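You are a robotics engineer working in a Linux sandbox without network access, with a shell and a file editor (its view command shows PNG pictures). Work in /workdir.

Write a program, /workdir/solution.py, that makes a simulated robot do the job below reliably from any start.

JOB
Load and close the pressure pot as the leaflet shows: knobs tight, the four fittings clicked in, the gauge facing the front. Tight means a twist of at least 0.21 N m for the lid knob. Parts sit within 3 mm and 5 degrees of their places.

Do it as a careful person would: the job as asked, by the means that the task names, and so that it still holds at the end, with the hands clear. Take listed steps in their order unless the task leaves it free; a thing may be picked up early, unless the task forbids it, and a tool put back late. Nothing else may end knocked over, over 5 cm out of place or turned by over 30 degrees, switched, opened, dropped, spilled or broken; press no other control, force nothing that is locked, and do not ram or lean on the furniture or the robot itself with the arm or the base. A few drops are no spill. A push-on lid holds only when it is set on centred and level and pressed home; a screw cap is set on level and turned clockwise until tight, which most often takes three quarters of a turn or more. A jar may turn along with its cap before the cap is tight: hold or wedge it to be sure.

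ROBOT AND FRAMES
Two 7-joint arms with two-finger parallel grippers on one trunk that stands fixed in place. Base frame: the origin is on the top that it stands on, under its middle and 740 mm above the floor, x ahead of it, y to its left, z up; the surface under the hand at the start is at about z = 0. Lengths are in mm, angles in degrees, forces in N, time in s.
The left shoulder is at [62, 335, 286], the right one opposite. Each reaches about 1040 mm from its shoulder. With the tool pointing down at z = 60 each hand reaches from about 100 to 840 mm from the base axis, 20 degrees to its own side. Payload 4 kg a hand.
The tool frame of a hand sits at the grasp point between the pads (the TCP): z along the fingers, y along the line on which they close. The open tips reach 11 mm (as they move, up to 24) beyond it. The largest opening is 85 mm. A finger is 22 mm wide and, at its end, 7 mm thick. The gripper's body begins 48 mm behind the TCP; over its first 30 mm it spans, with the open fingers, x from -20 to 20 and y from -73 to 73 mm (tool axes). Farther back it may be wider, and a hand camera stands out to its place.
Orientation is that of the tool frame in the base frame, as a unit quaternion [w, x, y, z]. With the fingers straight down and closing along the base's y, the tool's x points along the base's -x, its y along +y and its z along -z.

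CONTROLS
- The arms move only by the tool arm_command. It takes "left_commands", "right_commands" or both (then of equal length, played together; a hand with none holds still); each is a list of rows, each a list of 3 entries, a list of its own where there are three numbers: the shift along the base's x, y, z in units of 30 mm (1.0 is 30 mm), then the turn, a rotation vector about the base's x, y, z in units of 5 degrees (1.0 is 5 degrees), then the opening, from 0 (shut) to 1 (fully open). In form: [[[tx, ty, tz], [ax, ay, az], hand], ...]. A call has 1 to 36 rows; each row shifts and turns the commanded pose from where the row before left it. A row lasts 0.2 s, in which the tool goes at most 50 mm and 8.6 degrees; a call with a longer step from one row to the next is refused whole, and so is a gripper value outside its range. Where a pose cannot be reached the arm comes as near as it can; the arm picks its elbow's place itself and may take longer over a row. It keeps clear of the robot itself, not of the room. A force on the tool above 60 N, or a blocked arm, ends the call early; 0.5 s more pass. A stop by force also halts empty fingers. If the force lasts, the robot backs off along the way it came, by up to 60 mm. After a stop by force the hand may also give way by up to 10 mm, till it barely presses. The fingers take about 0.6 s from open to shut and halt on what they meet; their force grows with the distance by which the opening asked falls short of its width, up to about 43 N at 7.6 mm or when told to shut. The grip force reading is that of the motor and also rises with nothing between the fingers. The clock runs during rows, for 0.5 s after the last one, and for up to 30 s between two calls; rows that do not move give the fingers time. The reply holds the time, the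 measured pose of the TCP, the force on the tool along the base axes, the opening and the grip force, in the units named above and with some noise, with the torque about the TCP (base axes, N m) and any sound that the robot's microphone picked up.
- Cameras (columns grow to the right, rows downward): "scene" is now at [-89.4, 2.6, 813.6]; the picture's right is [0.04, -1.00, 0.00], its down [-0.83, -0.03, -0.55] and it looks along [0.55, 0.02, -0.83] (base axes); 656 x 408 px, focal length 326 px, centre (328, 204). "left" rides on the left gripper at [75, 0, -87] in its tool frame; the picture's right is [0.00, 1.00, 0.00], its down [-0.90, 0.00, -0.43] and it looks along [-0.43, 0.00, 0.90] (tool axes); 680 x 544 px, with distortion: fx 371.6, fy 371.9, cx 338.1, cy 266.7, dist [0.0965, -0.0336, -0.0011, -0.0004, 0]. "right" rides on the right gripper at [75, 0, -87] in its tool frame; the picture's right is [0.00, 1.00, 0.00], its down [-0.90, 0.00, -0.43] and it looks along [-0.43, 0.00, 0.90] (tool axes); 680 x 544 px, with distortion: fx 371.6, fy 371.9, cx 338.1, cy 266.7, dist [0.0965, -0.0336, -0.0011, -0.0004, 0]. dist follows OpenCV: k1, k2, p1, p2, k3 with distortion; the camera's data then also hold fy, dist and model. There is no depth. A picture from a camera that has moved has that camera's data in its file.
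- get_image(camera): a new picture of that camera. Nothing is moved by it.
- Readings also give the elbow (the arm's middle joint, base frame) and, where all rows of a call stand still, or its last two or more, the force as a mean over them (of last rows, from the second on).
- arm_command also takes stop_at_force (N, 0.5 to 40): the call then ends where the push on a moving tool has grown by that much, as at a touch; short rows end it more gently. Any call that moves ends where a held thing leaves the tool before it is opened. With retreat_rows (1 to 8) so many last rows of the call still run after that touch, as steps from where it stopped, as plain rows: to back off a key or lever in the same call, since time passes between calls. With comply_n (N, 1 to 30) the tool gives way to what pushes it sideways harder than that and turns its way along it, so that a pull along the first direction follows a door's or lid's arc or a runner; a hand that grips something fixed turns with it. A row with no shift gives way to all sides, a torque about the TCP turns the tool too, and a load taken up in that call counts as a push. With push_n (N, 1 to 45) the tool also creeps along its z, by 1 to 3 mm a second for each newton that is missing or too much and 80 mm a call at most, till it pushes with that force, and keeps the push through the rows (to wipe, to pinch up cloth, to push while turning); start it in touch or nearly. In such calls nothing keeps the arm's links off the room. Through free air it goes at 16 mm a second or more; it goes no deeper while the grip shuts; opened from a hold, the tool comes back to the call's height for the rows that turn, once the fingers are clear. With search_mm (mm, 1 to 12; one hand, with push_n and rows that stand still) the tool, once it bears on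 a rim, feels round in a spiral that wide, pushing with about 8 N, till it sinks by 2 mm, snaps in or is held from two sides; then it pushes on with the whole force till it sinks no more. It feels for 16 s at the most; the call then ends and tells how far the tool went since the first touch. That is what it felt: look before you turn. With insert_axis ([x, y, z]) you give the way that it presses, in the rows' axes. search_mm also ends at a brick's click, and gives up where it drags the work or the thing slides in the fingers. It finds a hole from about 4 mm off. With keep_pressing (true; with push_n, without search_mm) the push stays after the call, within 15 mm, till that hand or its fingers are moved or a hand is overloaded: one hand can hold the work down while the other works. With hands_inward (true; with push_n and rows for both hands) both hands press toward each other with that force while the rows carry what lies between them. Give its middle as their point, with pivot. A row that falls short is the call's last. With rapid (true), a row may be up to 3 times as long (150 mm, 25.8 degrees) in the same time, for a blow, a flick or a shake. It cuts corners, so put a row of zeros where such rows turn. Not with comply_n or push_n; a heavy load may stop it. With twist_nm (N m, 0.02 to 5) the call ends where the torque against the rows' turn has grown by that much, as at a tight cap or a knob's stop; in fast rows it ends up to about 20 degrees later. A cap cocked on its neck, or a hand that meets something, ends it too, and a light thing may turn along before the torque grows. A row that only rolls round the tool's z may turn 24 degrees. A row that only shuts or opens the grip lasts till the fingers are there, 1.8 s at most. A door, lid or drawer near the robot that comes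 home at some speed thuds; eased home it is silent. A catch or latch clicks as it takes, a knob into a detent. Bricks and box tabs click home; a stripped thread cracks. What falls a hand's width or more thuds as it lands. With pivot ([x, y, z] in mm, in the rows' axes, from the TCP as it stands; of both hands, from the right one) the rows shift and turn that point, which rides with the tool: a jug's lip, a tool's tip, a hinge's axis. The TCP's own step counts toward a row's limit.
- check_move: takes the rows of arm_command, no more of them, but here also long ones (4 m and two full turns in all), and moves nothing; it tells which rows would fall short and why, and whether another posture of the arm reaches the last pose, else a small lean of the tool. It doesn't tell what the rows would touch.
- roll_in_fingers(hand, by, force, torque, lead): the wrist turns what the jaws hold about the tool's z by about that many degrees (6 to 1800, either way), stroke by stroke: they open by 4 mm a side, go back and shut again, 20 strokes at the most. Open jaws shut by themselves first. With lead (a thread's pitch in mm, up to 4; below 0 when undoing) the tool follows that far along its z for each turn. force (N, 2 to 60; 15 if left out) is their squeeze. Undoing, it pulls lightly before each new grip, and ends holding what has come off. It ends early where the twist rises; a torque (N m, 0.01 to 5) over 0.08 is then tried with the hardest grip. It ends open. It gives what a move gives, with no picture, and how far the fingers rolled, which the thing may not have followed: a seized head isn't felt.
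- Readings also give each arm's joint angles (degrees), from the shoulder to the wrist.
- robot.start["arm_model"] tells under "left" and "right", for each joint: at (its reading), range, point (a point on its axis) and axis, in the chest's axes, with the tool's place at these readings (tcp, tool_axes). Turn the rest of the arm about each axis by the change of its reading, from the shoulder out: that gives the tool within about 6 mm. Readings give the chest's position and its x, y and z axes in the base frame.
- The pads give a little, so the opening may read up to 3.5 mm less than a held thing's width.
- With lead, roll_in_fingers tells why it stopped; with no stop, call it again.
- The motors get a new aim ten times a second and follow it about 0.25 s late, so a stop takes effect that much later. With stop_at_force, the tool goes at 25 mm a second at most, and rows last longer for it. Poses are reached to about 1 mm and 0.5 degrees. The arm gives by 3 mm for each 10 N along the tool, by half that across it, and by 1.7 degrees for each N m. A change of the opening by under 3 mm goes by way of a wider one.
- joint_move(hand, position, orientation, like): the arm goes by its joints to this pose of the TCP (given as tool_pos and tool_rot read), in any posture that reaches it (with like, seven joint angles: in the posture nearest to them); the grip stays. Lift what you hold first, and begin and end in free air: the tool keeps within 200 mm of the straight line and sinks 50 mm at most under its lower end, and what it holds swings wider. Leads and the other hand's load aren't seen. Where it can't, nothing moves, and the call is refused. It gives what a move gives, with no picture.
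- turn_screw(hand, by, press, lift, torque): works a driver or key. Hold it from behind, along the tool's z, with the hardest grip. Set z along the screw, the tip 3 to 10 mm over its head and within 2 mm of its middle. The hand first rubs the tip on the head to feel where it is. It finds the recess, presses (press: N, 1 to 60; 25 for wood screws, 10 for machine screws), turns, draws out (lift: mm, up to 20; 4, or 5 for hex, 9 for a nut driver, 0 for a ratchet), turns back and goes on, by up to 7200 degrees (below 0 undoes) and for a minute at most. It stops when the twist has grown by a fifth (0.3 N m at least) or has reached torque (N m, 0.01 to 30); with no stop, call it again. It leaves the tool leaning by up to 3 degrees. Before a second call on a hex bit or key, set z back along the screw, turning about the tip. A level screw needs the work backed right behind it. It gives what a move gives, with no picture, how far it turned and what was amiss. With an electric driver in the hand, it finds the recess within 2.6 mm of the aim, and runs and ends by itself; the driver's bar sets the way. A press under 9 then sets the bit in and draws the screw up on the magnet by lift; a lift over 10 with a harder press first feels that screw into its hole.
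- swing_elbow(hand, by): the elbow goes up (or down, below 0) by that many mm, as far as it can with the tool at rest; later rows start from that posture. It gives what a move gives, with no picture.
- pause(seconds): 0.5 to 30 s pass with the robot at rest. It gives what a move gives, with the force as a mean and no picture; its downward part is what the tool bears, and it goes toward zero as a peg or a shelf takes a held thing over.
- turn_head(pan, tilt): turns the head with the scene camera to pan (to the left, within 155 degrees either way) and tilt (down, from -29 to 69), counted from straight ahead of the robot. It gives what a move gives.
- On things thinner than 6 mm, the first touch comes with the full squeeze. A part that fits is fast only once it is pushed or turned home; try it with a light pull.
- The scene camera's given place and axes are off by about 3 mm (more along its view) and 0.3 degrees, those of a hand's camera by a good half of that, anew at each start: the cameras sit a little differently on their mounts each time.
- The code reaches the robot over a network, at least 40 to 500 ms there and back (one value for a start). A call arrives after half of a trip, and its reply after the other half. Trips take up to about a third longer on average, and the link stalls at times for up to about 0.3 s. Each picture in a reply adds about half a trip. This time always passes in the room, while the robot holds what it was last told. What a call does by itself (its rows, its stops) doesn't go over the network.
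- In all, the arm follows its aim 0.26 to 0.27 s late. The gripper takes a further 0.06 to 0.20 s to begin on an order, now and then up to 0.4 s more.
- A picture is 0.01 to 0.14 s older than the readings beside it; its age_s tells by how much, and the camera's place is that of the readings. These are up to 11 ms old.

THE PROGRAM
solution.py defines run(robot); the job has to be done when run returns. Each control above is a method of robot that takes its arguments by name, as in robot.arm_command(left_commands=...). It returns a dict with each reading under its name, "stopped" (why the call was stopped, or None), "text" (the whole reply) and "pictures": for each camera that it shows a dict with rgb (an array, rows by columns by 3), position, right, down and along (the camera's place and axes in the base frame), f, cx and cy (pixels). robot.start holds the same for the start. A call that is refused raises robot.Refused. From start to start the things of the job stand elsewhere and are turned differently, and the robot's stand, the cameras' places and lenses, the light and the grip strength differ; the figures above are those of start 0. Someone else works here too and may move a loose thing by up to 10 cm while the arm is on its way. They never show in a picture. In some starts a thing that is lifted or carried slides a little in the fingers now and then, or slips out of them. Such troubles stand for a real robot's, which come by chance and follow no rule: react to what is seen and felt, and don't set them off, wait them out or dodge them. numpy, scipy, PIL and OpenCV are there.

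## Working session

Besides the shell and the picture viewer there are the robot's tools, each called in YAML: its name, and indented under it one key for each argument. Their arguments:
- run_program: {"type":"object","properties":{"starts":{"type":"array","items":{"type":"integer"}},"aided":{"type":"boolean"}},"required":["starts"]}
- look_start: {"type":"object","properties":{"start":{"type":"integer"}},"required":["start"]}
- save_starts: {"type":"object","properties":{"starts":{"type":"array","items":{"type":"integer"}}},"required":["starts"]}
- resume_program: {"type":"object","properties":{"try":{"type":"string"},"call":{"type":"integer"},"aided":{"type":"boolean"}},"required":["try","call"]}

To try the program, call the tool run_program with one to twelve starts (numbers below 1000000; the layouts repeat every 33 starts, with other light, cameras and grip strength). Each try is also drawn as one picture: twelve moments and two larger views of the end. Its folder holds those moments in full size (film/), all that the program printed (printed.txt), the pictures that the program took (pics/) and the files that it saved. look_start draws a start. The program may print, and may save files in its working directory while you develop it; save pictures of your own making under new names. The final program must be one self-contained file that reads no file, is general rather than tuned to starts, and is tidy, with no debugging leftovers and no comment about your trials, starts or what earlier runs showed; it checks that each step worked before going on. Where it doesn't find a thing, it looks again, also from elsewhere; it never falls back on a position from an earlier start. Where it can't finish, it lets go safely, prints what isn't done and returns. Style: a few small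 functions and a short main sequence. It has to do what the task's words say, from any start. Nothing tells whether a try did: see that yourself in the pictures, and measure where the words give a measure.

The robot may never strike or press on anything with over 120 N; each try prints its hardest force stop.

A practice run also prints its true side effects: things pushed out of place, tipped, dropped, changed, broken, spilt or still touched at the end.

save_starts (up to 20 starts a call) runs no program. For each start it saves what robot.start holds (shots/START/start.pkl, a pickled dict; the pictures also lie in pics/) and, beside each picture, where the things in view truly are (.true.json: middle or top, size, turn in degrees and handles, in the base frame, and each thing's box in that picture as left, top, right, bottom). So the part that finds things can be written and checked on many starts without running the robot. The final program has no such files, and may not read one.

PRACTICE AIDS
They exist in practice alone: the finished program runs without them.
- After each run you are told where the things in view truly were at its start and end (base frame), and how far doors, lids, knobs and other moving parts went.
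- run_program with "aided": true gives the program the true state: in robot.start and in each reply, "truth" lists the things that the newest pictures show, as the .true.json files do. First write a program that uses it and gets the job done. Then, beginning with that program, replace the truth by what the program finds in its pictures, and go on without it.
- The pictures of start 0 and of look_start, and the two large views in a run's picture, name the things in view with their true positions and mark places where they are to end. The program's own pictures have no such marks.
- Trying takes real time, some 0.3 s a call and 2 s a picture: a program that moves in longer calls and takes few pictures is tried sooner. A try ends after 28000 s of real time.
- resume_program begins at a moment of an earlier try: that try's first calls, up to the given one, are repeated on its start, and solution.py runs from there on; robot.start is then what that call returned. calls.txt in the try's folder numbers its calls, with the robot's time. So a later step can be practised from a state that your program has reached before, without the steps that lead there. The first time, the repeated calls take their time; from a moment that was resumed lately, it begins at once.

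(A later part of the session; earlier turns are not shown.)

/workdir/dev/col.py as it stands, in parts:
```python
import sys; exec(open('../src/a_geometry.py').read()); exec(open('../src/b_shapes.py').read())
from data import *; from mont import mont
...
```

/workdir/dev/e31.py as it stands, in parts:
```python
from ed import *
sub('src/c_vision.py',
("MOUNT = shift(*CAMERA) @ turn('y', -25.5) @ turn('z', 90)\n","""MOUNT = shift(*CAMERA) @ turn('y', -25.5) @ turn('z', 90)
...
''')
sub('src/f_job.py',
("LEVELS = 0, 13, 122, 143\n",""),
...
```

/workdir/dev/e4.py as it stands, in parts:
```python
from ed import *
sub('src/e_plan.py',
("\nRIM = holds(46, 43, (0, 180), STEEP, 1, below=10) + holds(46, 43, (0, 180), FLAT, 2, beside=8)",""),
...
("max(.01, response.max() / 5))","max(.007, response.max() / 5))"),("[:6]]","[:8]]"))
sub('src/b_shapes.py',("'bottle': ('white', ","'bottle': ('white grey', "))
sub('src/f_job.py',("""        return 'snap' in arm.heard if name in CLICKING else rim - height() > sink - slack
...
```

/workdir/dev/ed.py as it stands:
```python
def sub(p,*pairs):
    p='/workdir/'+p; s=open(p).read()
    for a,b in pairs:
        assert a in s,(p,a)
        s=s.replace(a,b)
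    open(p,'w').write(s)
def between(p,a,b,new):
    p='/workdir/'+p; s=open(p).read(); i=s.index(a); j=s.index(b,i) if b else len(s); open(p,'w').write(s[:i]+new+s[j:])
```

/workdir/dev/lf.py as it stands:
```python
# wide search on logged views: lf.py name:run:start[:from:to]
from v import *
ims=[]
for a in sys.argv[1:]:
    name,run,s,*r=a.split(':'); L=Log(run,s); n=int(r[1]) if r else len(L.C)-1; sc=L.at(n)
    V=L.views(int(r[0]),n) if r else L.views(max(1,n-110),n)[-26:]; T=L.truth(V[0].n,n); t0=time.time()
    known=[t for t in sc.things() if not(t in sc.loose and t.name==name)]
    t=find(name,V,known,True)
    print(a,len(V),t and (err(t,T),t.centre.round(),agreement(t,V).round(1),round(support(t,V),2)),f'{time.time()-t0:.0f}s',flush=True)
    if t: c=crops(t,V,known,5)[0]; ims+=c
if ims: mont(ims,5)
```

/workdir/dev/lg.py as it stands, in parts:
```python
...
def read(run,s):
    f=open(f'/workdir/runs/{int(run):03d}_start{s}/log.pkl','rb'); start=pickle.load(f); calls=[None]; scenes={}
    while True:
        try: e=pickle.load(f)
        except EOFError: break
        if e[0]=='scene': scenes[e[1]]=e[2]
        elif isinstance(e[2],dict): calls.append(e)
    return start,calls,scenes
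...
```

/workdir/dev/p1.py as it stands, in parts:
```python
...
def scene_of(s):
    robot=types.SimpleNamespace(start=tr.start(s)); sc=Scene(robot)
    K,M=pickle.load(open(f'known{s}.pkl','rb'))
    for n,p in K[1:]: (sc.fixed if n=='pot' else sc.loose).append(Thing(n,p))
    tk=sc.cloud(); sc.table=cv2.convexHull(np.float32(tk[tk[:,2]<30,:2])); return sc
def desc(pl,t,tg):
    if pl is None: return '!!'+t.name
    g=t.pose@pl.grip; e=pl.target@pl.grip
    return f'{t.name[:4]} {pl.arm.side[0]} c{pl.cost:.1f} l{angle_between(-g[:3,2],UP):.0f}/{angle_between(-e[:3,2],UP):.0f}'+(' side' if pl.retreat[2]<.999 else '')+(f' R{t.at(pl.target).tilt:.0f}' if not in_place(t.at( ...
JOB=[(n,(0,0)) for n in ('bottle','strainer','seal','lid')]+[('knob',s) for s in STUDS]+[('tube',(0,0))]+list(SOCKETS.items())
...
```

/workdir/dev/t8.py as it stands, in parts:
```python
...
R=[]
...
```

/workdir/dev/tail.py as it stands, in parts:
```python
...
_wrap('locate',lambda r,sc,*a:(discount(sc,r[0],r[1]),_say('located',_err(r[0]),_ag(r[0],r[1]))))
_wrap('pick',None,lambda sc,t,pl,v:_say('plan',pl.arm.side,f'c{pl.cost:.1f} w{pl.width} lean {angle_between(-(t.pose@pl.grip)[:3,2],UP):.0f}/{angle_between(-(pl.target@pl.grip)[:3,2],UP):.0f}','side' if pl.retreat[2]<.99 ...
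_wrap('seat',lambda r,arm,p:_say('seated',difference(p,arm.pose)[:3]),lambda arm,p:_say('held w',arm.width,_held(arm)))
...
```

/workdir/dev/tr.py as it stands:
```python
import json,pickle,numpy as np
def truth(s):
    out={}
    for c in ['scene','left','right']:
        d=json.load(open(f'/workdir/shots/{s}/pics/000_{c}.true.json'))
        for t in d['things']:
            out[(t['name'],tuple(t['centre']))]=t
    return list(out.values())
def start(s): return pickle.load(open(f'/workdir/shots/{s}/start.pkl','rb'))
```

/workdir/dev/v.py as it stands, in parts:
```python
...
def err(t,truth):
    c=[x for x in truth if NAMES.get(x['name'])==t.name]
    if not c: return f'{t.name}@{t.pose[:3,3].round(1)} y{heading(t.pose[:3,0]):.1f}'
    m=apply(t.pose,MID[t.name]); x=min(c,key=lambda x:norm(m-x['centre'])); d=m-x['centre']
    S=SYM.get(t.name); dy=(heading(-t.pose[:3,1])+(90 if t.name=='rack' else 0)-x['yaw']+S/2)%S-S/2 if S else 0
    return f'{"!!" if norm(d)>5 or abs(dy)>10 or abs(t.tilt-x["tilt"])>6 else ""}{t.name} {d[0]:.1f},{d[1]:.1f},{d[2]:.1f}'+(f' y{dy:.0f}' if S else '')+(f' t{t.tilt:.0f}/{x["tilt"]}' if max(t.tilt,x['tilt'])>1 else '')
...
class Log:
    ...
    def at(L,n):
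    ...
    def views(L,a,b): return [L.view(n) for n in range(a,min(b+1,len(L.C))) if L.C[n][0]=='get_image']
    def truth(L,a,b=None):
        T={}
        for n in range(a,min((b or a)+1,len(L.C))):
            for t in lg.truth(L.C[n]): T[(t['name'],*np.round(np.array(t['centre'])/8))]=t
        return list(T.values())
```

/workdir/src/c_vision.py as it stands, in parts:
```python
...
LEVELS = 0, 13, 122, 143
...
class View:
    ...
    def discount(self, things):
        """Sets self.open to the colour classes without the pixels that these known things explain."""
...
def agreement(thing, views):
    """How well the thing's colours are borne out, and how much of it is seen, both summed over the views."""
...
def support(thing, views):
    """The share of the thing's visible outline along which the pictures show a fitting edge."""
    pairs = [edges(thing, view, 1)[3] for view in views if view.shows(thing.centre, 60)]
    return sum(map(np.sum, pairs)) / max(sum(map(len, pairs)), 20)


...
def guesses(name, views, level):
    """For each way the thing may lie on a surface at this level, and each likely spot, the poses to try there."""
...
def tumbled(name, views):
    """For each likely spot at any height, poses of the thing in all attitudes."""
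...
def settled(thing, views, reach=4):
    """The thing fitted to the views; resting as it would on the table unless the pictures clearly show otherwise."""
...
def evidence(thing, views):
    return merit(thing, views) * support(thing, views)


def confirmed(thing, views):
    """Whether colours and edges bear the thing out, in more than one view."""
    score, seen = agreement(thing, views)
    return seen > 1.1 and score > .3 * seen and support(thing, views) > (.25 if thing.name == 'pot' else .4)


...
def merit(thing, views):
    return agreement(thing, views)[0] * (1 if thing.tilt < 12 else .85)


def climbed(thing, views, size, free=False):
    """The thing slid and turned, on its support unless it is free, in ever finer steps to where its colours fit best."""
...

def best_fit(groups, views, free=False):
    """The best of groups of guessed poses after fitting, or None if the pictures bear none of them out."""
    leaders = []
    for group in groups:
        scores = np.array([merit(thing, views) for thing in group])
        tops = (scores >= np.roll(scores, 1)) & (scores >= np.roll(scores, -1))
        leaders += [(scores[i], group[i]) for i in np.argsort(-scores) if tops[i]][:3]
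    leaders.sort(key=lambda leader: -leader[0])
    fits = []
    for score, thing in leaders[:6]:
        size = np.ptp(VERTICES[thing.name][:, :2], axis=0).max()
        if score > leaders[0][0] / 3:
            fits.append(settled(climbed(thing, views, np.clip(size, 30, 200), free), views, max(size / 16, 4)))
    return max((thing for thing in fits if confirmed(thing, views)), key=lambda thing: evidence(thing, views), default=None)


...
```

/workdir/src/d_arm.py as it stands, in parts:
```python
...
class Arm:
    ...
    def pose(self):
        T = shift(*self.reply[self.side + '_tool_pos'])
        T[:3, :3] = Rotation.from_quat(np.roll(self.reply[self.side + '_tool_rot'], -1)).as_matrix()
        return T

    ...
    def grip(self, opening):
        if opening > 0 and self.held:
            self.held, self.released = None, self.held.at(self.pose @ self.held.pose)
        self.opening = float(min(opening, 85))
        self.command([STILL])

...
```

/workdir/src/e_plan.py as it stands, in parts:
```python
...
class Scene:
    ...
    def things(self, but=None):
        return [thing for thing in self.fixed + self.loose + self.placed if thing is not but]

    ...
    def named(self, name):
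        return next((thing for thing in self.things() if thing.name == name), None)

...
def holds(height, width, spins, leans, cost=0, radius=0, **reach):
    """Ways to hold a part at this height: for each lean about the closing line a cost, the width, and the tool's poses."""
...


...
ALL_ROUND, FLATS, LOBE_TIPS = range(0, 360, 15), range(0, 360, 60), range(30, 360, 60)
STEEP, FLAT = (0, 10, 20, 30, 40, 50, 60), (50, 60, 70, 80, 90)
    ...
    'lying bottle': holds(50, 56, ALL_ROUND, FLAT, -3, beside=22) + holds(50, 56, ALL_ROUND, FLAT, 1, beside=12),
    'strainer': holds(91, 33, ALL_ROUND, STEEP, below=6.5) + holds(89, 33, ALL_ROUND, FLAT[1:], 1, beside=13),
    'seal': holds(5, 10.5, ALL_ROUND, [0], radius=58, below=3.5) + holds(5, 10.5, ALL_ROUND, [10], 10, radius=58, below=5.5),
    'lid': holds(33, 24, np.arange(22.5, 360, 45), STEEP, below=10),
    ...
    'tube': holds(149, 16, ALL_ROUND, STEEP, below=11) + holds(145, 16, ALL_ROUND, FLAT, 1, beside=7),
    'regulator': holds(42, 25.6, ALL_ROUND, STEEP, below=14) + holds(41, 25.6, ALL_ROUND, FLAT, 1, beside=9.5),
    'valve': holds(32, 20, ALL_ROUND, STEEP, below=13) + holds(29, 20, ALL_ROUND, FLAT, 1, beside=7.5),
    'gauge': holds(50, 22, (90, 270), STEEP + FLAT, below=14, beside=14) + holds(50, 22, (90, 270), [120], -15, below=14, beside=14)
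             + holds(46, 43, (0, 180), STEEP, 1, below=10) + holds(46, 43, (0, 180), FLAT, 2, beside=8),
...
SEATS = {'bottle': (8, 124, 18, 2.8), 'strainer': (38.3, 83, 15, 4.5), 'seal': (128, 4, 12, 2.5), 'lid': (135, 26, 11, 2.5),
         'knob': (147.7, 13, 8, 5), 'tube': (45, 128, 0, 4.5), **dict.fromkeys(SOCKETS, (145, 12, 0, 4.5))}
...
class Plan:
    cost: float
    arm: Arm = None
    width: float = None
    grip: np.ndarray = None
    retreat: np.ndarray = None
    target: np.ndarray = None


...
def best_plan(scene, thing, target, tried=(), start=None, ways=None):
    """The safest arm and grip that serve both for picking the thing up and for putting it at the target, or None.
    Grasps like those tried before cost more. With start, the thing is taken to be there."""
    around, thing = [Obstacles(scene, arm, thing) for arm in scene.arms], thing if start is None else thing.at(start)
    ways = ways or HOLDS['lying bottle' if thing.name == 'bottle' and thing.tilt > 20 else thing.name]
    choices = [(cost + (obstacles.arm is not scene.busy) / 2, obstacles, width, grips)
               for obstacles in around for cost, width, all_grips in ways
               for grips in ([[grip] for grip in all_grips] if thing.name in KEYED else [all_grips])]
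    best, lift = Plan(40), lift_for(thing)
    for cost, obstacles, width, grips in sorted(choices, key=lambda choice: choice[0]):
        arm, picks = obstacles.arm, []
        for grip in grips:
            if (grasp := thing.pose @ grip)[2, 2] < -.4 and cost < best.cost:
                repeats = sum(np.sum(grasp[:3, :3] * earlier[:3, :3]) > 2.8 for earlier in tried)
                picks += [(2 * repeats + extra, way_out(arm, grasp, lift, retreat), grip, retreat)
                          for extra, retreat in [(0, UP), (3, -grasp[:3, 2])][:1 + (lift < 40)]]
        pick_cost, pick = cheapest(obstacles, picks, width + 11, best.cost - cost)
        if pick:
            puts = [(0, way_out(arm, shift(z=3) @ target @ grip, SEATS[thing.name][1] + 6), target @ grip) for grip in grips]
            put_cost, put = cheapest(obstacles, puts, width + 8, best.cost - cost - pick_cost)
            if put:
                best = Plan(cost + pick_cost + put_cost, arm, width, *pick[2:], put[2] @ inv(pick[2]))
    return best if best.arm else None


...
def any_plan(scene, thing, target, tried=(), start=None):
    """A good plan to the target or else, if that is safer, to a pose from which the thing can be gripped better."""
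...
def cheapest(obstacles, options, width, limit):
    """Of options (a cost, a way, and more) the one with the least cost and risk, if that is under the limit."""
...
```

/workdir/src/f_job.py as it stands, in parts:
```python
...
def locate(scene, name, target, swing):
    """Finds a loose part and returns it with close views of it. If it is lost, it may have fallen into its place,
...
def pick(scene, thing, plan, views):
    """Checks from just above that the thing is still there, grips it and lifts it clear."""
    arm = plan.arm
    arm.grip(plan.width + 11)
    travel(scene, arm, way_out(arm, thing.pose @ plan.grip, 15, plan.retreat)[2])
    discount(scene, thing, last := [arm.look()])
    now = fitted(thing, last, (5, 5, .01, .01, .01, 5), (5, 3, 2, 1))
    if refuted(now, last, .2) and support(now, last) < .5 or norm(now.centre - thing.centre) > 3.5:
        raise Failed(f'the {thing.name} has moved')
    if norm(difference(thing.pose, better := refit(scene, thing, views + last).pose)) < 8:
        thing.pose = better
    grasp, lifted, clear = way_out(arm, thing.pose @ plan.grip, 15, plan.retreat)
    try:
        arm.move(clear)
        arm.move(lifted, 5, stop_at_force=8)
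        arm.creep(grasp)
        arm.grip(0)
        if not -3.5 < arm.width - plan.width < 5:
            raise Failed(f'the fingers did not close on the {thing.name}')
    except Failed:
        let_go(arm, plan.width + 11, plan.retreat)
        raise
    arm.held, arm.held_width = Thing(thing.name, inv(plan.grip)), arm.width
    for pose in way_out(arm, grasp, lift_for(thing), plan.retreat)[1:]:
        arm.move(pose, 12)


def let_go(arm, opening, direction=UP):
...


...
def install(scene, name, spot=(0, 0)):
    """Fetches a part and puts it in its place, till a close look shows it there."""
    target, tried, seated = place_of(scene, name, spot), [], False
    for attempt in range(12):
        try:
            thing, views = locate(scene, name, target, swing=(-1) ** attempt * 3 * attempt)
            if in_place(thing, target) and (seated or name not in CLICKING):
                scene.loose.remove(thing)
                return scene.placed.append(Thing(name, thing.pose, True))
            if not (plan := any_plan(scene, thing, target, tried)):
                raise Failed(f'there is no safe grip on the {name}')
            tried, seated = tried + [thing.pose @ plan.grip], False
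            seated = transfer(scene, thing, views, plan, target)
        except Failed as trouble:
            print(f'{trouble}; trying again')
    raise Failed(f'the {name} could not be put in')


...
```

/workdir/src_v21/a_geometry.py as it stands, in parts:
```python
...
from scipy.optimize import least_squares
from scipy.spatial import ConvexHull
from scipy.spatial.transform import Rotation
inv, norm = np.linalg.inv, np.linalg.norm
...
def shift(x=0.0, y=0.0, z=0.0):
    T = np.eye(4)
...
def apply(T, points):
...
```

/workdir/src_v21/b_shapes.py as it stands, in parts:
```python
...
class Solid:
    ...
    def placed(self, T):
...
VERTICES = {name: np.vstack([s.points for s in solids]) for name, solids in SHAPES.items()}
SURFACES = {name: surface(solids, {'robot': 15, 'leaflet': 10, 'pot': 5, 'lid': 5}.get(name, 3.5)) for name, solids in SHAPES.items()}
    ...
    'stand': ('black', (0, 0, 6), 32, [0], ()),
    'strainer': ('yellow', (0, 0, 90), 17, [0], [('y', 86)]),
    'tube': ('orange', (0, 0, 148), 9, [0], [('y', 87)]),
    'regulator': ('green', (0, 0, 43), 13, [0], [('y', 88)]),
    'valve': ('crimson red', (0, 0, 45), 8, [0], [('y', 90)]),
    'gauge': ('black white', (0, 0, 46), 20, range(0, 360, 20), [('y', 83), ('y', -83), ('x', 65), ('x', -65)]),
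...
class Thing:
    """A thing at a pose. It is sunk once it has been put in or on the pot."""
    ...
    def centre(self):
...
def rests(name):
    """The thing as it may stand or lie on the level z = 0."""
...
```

```bash
cd /workdir; cat dev/an.sh dev/all.sh dev/lost.py
```

```text
r=$1; shift; for d in /workdir/runs/${r}_start*; do echo "--- ${d##*start}"; grep -E "FAILED in (pick|seat|locate|take|tight|inst)|NOT|EXAMINE.*None|NO PLAN|SET DOWN|BAD|INJECT|crack|slid|t[1-9][0-9]*\] overview|Trace|end;" $d/trace.txt | cut -c1-150 | uniq -f2 | head -${N:-12}; done
export OMP_NUM_THREADS=1 OPENBLAS_NUM_THREADS=1; (python3 $1 3 4 5 7 8 11 > o1.txt 2>&1 &  python3 $1 14 18 20 21 29 30 > o2.txt 2>&1; wait); cat o1.txt o2.txt
# lost.py name run:start ... : the pictures that best show a lost part in the last calls
from v import *
ims=[]
for a in sys.argv[1:]:
    name,run,s=a.split(':'); L=Log(run,s); n=len(L.C)-1; sc=L.at(n)
    V=L.views(max(1,n-110),n); T=[t for t in L.truth(max(1,n-110),n) if NAMES.get(t['name'])==name]
    t=min(T,key=lambda t:t['centre'][2]); c=np.array(t['centre']); print(a,t['centre'],t['tilt'],t['yaw'],len(V))
    W=sorted([v for v in V if v.shows(c,-20) and any(NAMES.get(x['name'])==name and norm(c-x['centre'])<9 for x in lg.truth(L.C[v.n]))],key=lambda v:norm(v.pose[:3,3]-c))[:6]; row=[]
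    for v in W:
        u=v.project(c); r=75*372/norm(v.pose[:3,3]-c); z=100/r
        row.append(cv2.warpAffine(v.rgb,np.array([[z,0,-(u[0]-r)*z],[0,z,-(u[1]-r)*z]]),(200,200),flags=cv2.INTER_CUBIC))
    ims+=row+[np.zeros((200,200,3),np.uint8)]*(6-len(row))
mont(ims,6)
```

```bash
cd /workdir/dev && cat > e32.py <<'EOF'
from ed import *
sub('src/b_shapes.py',
 ("17, [0], [('y', 86)]),","17, [0], [('y', 86), ('y', 180)]),"),
 ("13, [0], [('y', 88)]),","13, [0], [('y', 88), ('y', 180)]),"),
 ("8, [0], [('y', 90)]),","8, [0], [('y', 90), ('y', 180)]),"))
between('src/c_vision.py','def best_fit(',None,'''def best_fits(groups, views, free=False):
    """The best few of groups of guessed poses, each fitted to the views."""
    leaders = []
    for group in groups:
        scores = np.array([merit(thing, views) for thing in group])
        tops = (scores >= np.roll(scores, 1)) & (scores >= np.roll(scores, -1))
        leaders += [(scores[i], group[i]) for i in np.argsort(-scores) if tops[i]][:3]
    leaders.sort(key=lambda leader: -leader[0])
    for score, thing in leaders[:6]:
        size = np.ptp(VERTICES[thing.name][:, :2], axis=0).max()
        if score > leaders[0][0] / 3:
            yield settled(climbed(thing, views, np.clip(size, 30, 200), free), views, max(size / 16, 4))


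def grounded(thing, known):
    """Whether the thing is on the table, in a holder or on top of a known thing."""
    return thing.bottom < 20 or any(KDTree(other.surface).query(thing.points)[0].min() < 10
                                    for other in known if other.name != 'robot')


def find(name, views, known, anywhere=False, hints=()):
    """Searches the views for a thing that is none of the known ones: resting on the table, or anywhere and anyhow."""
    for view in views:
        view.discount(known)
    groups = [group for level in (LEVELS if anywhere else [0]) for group in guesses(name, views, level)]
    fits = [*best_fits(groups + [[hint] for hint in hints], views), *best_fits(tumbled(name, views) if anywhere else (), views, True)]
    return max((thing for thing in fits if confirmed(thing, views) and grounded(thing, known)),
               key=lambda thing: evidence(thing, views), default=None)
''')
sub('src/a_geometry.py',("import ConvexHull","import ConvexHull, KDTree"))
sub('src/e_plan.py',
 ("holds(89, 33, ALL_ROUND, FLAT[1:], 1, beside=13),","holds(89, 33, ALL_ROUND, FLAT[1:], 1, beside=13)\n                + holds(60, 23, ALL_ROUND, [120], -15, beside=10),"),
 ("holds(41, 25.6, ALL_ROUND, FLAT, 1, beside=9.5),","holds(41, 25.6, ALL_ROUND, FLAT, 1, beside=9.5)\n                 + holds(36, 25.6, ALL_ROUND, [120], -15, beside=9.5),"),
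 ("holds(29, 20, ALL_ROUND, FLAT, 1, beside=7.5),","holds(29, 20, ALL_ROUND, FLAT, 1, beside=7.5)\n             + holds(28, 20, ALL_ROUND, [120], -15, beside=8),"),
 ("    width: float = None\n","    width: float = None\n    opening: float = None\n"),
 ("""    choices = [(cost + (obstacles.arm is not scene.busy) / 2, obstacles, width, grips)
               for obstacles in around for cost, width, all_grips in ways
""","""    choices = [(cost + tight + (obstacles.arm is not scene.busy) / 2, obstacles, width, width + margin, grips)
               for obstacles in around for cost, width, all_grips in ways for tight, margin in ((0, 11), (3, 5))
"""),
 ("for cost, obstacles, width, grips in sorted","for cost, obstacles, width, opening, grips in sorted"),
 ("repeats = sum(np.sum(grasp[:3, :3] * earlier[:3, :3]) > 2.8 for earlier in tried)","repeats = sum(np.sum(grasp[:3, :3] * pose[:3, :3]) > 2.8 and gap == opening for pose, gap in tried)"),
 ("cheapest(obstacles, picks, width + 11, ","cheapest(obstacles, picks, opening, "),
 ("arm, width, *pick[2:]","arm, width, opening, *pick[2:]"),
 ("Grasps like those tried before cost more.","Grasps like those tried before (pose and opening) cost more."),
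)
sub('src/f_job.py',
 ("arm.grip(plan.width + 11)","arm.grip(plan.opening)"),
 ("let_go(arm, plan.width + 11, plan.retreat)","let_go(arm, plan.opening, plan.retreat)"),
 ("tried + [thing.pose @ plan.grip], False","tried + [(thing.pose @ plan.grip, plan.opening)], False"),
 ("range(12):\n        try:\n            thing, views = locate(scene, name, target, swing=(-1) ** attempt * 3 * attempt)","range(20):\n        try:\n            thing, views = locate(scene, name, target, swing=(-1) ** attempt * 5 * (attempt % 7))"),
)
sub('dev/tail.py',("w{pl.width} lean","w{pl.width:.0f}+{pl.opening-pl.width:.0f} lean"))
EOF
python3 e32.py && export OMP_NUM_THREADS=1 OPENBLAS_NUM_THREADS=1 && (python3 lf.py regulator:22:34 regulator:22:42 strainer:22:36 > o1.txt 2>&1 & python3 lf.py gauge:22:35 bottle:22:41 regulator:22:33 > o2.txt 2>&1; wait); cat o1.txt o2.txt; cat why.py p1.py p2.py p3.py
```

```text
regulator:22:34 26 ('regulator -0.3,-0.3,-0.0 t180/180', array([ 555., -126.,   28.]), array([ 6.4, 10.4]), np.float64(0.75)) 44s
regulator:22:42 26 None 53s
strainer:22:36 26 ('strainer -0.6,-0.3,0.4 t21/22', array([381.,   1., 166.]), array([6.1, 7.3]), np.float64(0.75)) 69s
gauge:22:35 26 None 78s
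bottle:22:41 26 ('bottle 0.9,1.1,1.2 t112/114', array([308., 328.,  31.]), array([ 6.1, 14.1]), np.float64(0.59)) 65s
regulator:22:33 26 None 45s
from p1 import *
def why(sc,thing,ways=None,top=14):
    rows=[]; names=[t.name for t in sc.things(thing)]+['wood','other','table']
    for arm in sc.arms:
        ob=Obstacles(sc,arm,thing)
        for cost,w,grips in ways or HOLDS[thing.name]:
            for gr in grips:
                G=thing.pose@gr
                if G[2,2]>-.4 : continue
                for rn,r in (('up',UP),('side',-G[:3,2])):
                    way=way_out(arm,G,lift_for(thing),r); st=max(arm.strain(p) for p in way)
                    hand=np.float32(finger_boxes(w+11)+HAND_BOXES); worst=(99,'',0)
                    for i,pose in enumerate(ob.path(way)):
                        for frame,boxes in ((pose,hand),(arm.frames(arm.posture(pose))[1],np.float32([(-50,50,-50,50,0,FOREARM)]))):
                            local=(np.float32(inv(frame)[:3])@ob.points)[:,None]; low,high=boxes.T[::2,:,None],boxes.T[1::2,:,None]
                            d=np.maximum(low-local,local-high).max(0); b,k=np.unravel_index(d.argmin(),d.shape)
                            if d[b,k]<worst[0]: worst=(float(d[b,k]),names[ob.owners[k]],i,b)
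                        z=apply(pose,corners(hand))[:,2].min()
                        if z<worst[0]: worst=(z,'table',i,0)
                    rows.append((worst[0],arm.side[0],round(w),round(angle_between(-G[:3,2],UP)),round(heading(-G[:3,2])),rn,worst[1:],round(st,1),arm.posture(way[0]).round().astype(int)))
    rows.sort(key=lambda r:-r[0])
    for r in rows[:top]: print(round(r[0],1),*r[1:])
if __name__=='__main__':
    L=Log('019',7); sc=L.at(720); g=[t for t in sc.loose if t.name=='gauge'][0]; why(sc,g,top=24)
from v import *
import tr
def scene_of(s):
    robot=types.SimpleNamespace(start=tr.start(s)); sc=Scene(robot)
    K,M=pickle.load(open(f'known{s}.pkl','rb'))
    for n,p in K[1:]: (sc.fixed if n=='pot' else sc.loose).append(Thing(n,p))
    tk=sc.cloud(); sc.table=cv2.convexHull(np.float32(tk[tk[:,2]<30,:2])); return sc
def desc(pl,t,tg):
    if pl is None: return '!!'+t.name
    g=t.pose@pl.grip; e=pl.target@pl.grip
    return f'{t.name[:4]} {pl.arm.side[0]} c{pl.cost:.1f} l{angle_between(-g[:3,2],UP):.0f}/{angle_between(-e[:3,2],UP):.0f}'+(' side' if pl.retreat[2]<.999 else '')+(f' R{t.at(pl.target).tilt:.0f}' if not in_place(t.at(pl.target),tg) else '')
JOB=[(n,(0,0)) for n in ('bottle','strainer','seal','lid')]+[('knob',s) for s in STUDS]+[('tube',(0,0))]+list(SOCKETS.items())
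if __name__=='__main__':
  for s in map(int,sys.argv[1:]):
    sc=scene_of(s); pot=sc.named('pot').pose; out=[]; t0=time.time()
    for n,xy in JOB:
        t=[x for x in sc.loose if x.name==n][0]
        if t.tilt>12 and n not in KEYED: t.pose=shift(*t.pose[:3,3])@turn('z',heading(t.pose[:3,2]))@turn('y',t.tilt)
        tg=pot@shift(*xy,SEATS[n][0]); pl=any_plan(sc,t,tg,[])
        if pl is None or pl.cost>4: out.append(desc(pl,t,tg))
        sc.loose.remove(t); sc.placed.append(Thing(n,tg,True))
    print(s,' | '.join(out),f'{time.time()-t0:.0f}s',flush=True)
# planner stress test: one part dropped at a random place
from p1 import *
from scipy.spatial import cKDTree
for s in map(int,sys.argv[1:]):
    rng=np.random.default_rng(s); sc=scene_of(s); pot=sc.named('pot').pose; out=[]
    for n,xy in JOB:
        t=[x for x in sc.loose if x.name==n][0]; tg=pot@shift(*xy,SEATS[n][0]); R=list(rests(n))
        if len(R)>1 and n!='bottle':
            tree=cKDTree(np.vstack([apply(x.pose,SURFACES[x.name]) for x in sc.things(t)]))
            for k in range(2):
                while True:
                    r=R[rng.integers(1,len(R))]; t.pose=shift(*(pot[:2,3]+rng.normal(0,110,2)))@turn('z',rng.uniform(0,360))@r.pose
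                    P=apply(t.pose,SURFACES[n])
                    if tree.query(P)[0].min()>3 and np.abs(apply(inv(pot),P)[:,:2]).max(1).min()>76: break
                t0=time.time(); pl=any_plan(sc,t,tg,[]); d=tree.query(P)[0].min()
                out.append(desc(pl,t,tg)+f' t{t.tilt:.0f} d{d:.0f} p{norm(t.centre[:2]-pot[:2,3]):.0f} {time.time()-t0:.0f}s')
        sc.loose.remove(t); sc.placed.append(Thing(n,tg,True))
    print(s,' | '.join(out),flush=True)
# lying bottle stress test
from p1 import *
from scipy.spatial import cKDTree
for s in map(int,sys.argv[1:]):
    rng=np.random.default_rng(s); sc=scene_of(s); pot=sc.named('pot').pose; out=[]; n='bottle'
    t=sc.named(n); tg=pot@shift(0,0,8); R=list(rests(n)); p0=t.pose[:2,3].copy()
    tree=cKDTree(np.vstack([apply(x.pose,SURFACES[x.name]) for x in sc.things(t)]))
    for k in range(6):
        while True:
            t.pose=shift(*(p0+rng.normal(0,130,2)))@turn('z',rng.uniform(0,360))@R[1].pose
            P=apply(t.pose,SURFACES[n])
            if tree.query(P)[0].min()>3 and np.abs(apply(inv(pot),P)[:,:2]).max(1).min()>76 and t.centre[0]>100: break
        t0=time.time(); pl=any_plan(sc,t,tg,[]); d=tree.query(P)[0].min()
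        out.append(desc(pl,t,tg)[4:]+(f' w{pl.width:.0f}' if pl else f'{t.centre.round()}')+f' d{d:.0f} {time.time()-t0:.0f}s')
    print(s,' | '.join(out),flush=True)
```

```bash
cd /workdir/dev && cat > t45.py <<'EOF'
from v import *
name='regulator'; L=Log('22',42); n=len(L.C)-1; sc=L.at(n); V=L.views(max(1,n-110),n)[-26:]; T=L.truth(V[0].n,n)
known=[t for t in sc.things() if not(t in sc.loose and t.name==name)]
print([t for t in T if 'regul' in t['name']][0])
for v in V: v.discount(known)
G=list(guesses(name,V,0))
rows=[]
for g in G:
    s=[merit(t,V) for t in g]; t=g[np.argmax(s)]; rows.append((max(s),t))
rows.sort(key=lambda r:-r[0])
for s,t in rows[:12]: print(round(s,2),t.centre.round(),round(t.tilt),agreement(t,V).round(1))
near=[r for r in rows if norm(r[1].centre[:2]-[555,141])<50]
for s,t in near:
    c=climbed(t,V,30); f=settled(c,V); c2=climbed(t,V,30,True); f2=settled(c2,V)
    print('near',round(s,2),t.centre.round(),round(t.tilt),agreement(t,V).round(1),'->',err(f,T),agreement(f,V).round(1),round(support(f,V),2),'| free',err(f2,T),agreement(f2,V).round(1),round(support(f2,V),2))
EOF
OMP_NUM_THREADS=1 python3 t45.py
```

```text
{'name': 'air regulator', 'centre': [556.0, 130.0, 27.0], 'size': [26.0, 26.0, 52.0], 'yaw': 155.0, 'tilt': 150, 'foot_top_z': [-3.0, 56.0]}
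0.38 [ 621. -333.   24.] 0 [0.4 0.4]
0.38 [ 624. -333.   24.] 0 [0.4 0.4]
0.37 [ 618. -333.   24.] 0 [0.4 0.4]
0.37 [ 618. -336.   24.] 0 [0.4 0.4]
0.37 [ 621. -336.   24.] 0 [0.4 0.4]
0.36 [ 615. -336.   24.] 0 [0.4 0.4]
0.36 [ 621. -339.   24.] 0 [0.4 0.4]
0.35 [ 618. -339.   24.] 0 [0.4 0.4]
0.23 [ 675. -375.   13.] 88 [0.3 0.3]
0.22 [ 672. -381.   13.] 88 [0.3 0.3]
0.17 [1014. -645.   13.] 88 [0.2 1.1]
0.13 [ 666. -366.   28.] 180 [0.2 0.2]
near -1.62 [555. 122.  13.] 88 [-1.9 13.4] -> !!regulator 0.9,-8.6,-13.5 t104/150 [-0.7 13. ] 0.24 | free !!regulator 3.6,-5.4,-10.4 t125/150 [ 0.5 13.1] 0.27
near -2.61 [558. 141.  28.] 180 [-3.1 14.1] -> !!regulator 0.5,-1.9,-2.3 t157/150 [ 5.5 13.3] 0.6 | free regulator 0.2,-0.2,-0.9 t150/150 [ 5.7 13.5] 0.67
```

```bash
cd /workdir/dev && cat > p4.py <<'EOF'
# upside-down parts
from p1 import *
from scipy.spatial import cKDTree
for s in map(int,sys.argv[1:]):
    rng=np.random.default_rng(s); sc=scene_of(s); pot=sc.named('pot').pose; out=[]
    for n,xy in JOB:
        t=[x for x in sc.loose if x.name==n][0]; tg=pot@shift(*xy,SEATS[n][0]); R=list(rests(n))
        if n in ('strainer','regulator','valve'):
            tree=cKDTree(np.vstack([apply(x.pose,SURFACES[x.name]) for x in sc.things(t)]))
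            while True:
                t.pose=shift(*(pot[:2,3]+rng.normal(0,130,2)))@R[-1].pose
                P=apply(t.pose,SURFACES[n])
                if tree.query(P)[0].min()>3 and np.abs(apply(inv(pot),P)[:,:2]).max(1).min()>76: break
            t0=time.time(); pl=any_plan(sc,t,tg,[]); d=tree.query(P)[0].min()
            out.append(desc(pl,t,tg)+f' d{d:.0f} {time.time()-t0:.0f}s')
        sc.loose.remove(t); sc.placed.append(Thing(n,tg,True))
    print(s,' | '.join(out),flush=True)
EOF
timeout 560 bash all.sh p4.py
```

```text
3 stra r c14.7 l60/34 R86 d99 10s | regu l c4.8 l20/20 R180 d58 11s | valv r c4.6 l0/0 R180 d52 12s
4 stra l c9.8 l60/34 R86 d81 18s | regu r c4.0 l20/20 R180 d106 13s | valv r c12.4 l60/33 R90 d124 6s
5 stra l c11.0 l60/34 R86 d37 13s | regu l c10.3 l60/32 R88 d59 4s | valv l c7.0 l20/20 R180 d16 18s
7 stra r c11.2 l60/37 R86 d24 18s | regu l c10.3 l60/32 R88 d41 4s | valv l c11.2 l60/30 R90 d36 4s
8 stra l c10.7 l60/34 R86 d45 10s | regu r c13.9 l60/32 R88 d93 6s | valv r c10.2 l60/30 R90 d61 6s
11 stra l c11.0 l60/37 R86 d65 12s | regu l c10.4 l60/32 R88 d22 3s | valv l c10.4 l60/30 R90 d59 3s
14 stra r c7.0 l40/40 R180 d15 29s | regu l c11.3 l60/35 R88 d95 3s | valv r c12.2 l60/33 R90 d77 7s
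18 stra l c13.0 l60/37 R86 d26 9s | regu l c10.8 l60/32 R88 d4 3s | valv r c12.6 l60/33 R90 d28 7s
20 stra l c17.0 l60/37 R86 d8 17s | regu r c10.3 l60/32 R88 d94 4s | valv l c11.2 l60/30 R90 d53 6s
21 stra r c11.2 l60/34 R86 d64 14s | regu l c11.3 l60/32 R88 d16 5s | valv l c11.1 l60/30 R90 d67 4s
29 stra r c14.4 l60/34 R86 d20 14s | regu l c11.0 l60/32 R88 d57 8s | valv l c18.7 l60/33 R90 d38 4s
30 stra r c10.1 l60/37 R86 d14 10s | regu r c12.0 l60/35 R88 d38 6s | valv r c11.3 l60/33 R90 d36 6s
```

```bash
cd /workdir && cp -r src src_v23 && awk 'length>120{c[FILENAME]++} END{for(f in c) print f,c[f]}' src/*.py; cat src/*.py > /tmp/all.py; python3 - <<'EOF'
import ast,re,collections
s=open('/tmp/all.py').read(); t=ast.parse(s)
names=collections.Counter(re.findall(r'\w+',s))
for n in ast.walk(t):
    if isinstance(n,(ast.FunctionDef,ast.ClassDef)) and names[n.name]<2: print('unused',n.name)
    if isinstance(n,ast.Name) and isinstance(n.ctx,ast.Store) and names[n.id]<2: print('unused var',n.id)
print([n.name for n in ast.walk(t) if isinstance(n,ast.FunctionDef) and not ast.get_docstring(n)])
print(sorted([(n.end_lineno-n.lineno,n.name) for n in ast.walk(t) if isinstance(n,ast.FunctionDef)])[-10:])
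EOF
python3 -m pyflakes /tmp/all.py 2>&1 | head -3; python3 --version
```

```text
src/d_arm.py 5
src/e_plan.py 15
src/b_shapes.py 9
src/f_job.py 5
src/c_vision.py 11
unused run
['shift', 'turn', 'apply', 'heading', 'angle_between', 'circle', 'rectangle', 'prism', 'lathe', 'rod', 'cap', 'stem', 'corners', 'fill', 'sample', 'misfit', 'evidence', 'refuted', 'merit', 'look_round', 'discount', 'refit', 'let_go', 'place_of', 'run', '__init__', 'placed', 'at', 'solids', 'points', 'surface', 'centre', 'bottom', 'tilt', '__init__', 'adjust', 'project', 'shows', 'adopt', 'residuals', 'loss', '__init__', 'pose', 'width', 'lowest', 'command', 'grip', 'move', 'settle', 'swing', 'look', '__init__', 'things', 'cloud', 'named', 'other', '__init__', 'path', 'total', 'height', 'astray', 'home', 'residuals']
[(17, 'crowding'), (18, 'calibrate'), (19, 'outline'), (19, 'transfer'), (20, 'look_at'), (20, 'settled'), (22, 'best_plan'), (22, 'edges'), (24, 'pick'), (27, 'seat')]
python3.13: No module named pyflakes
Python 3.13.15
```

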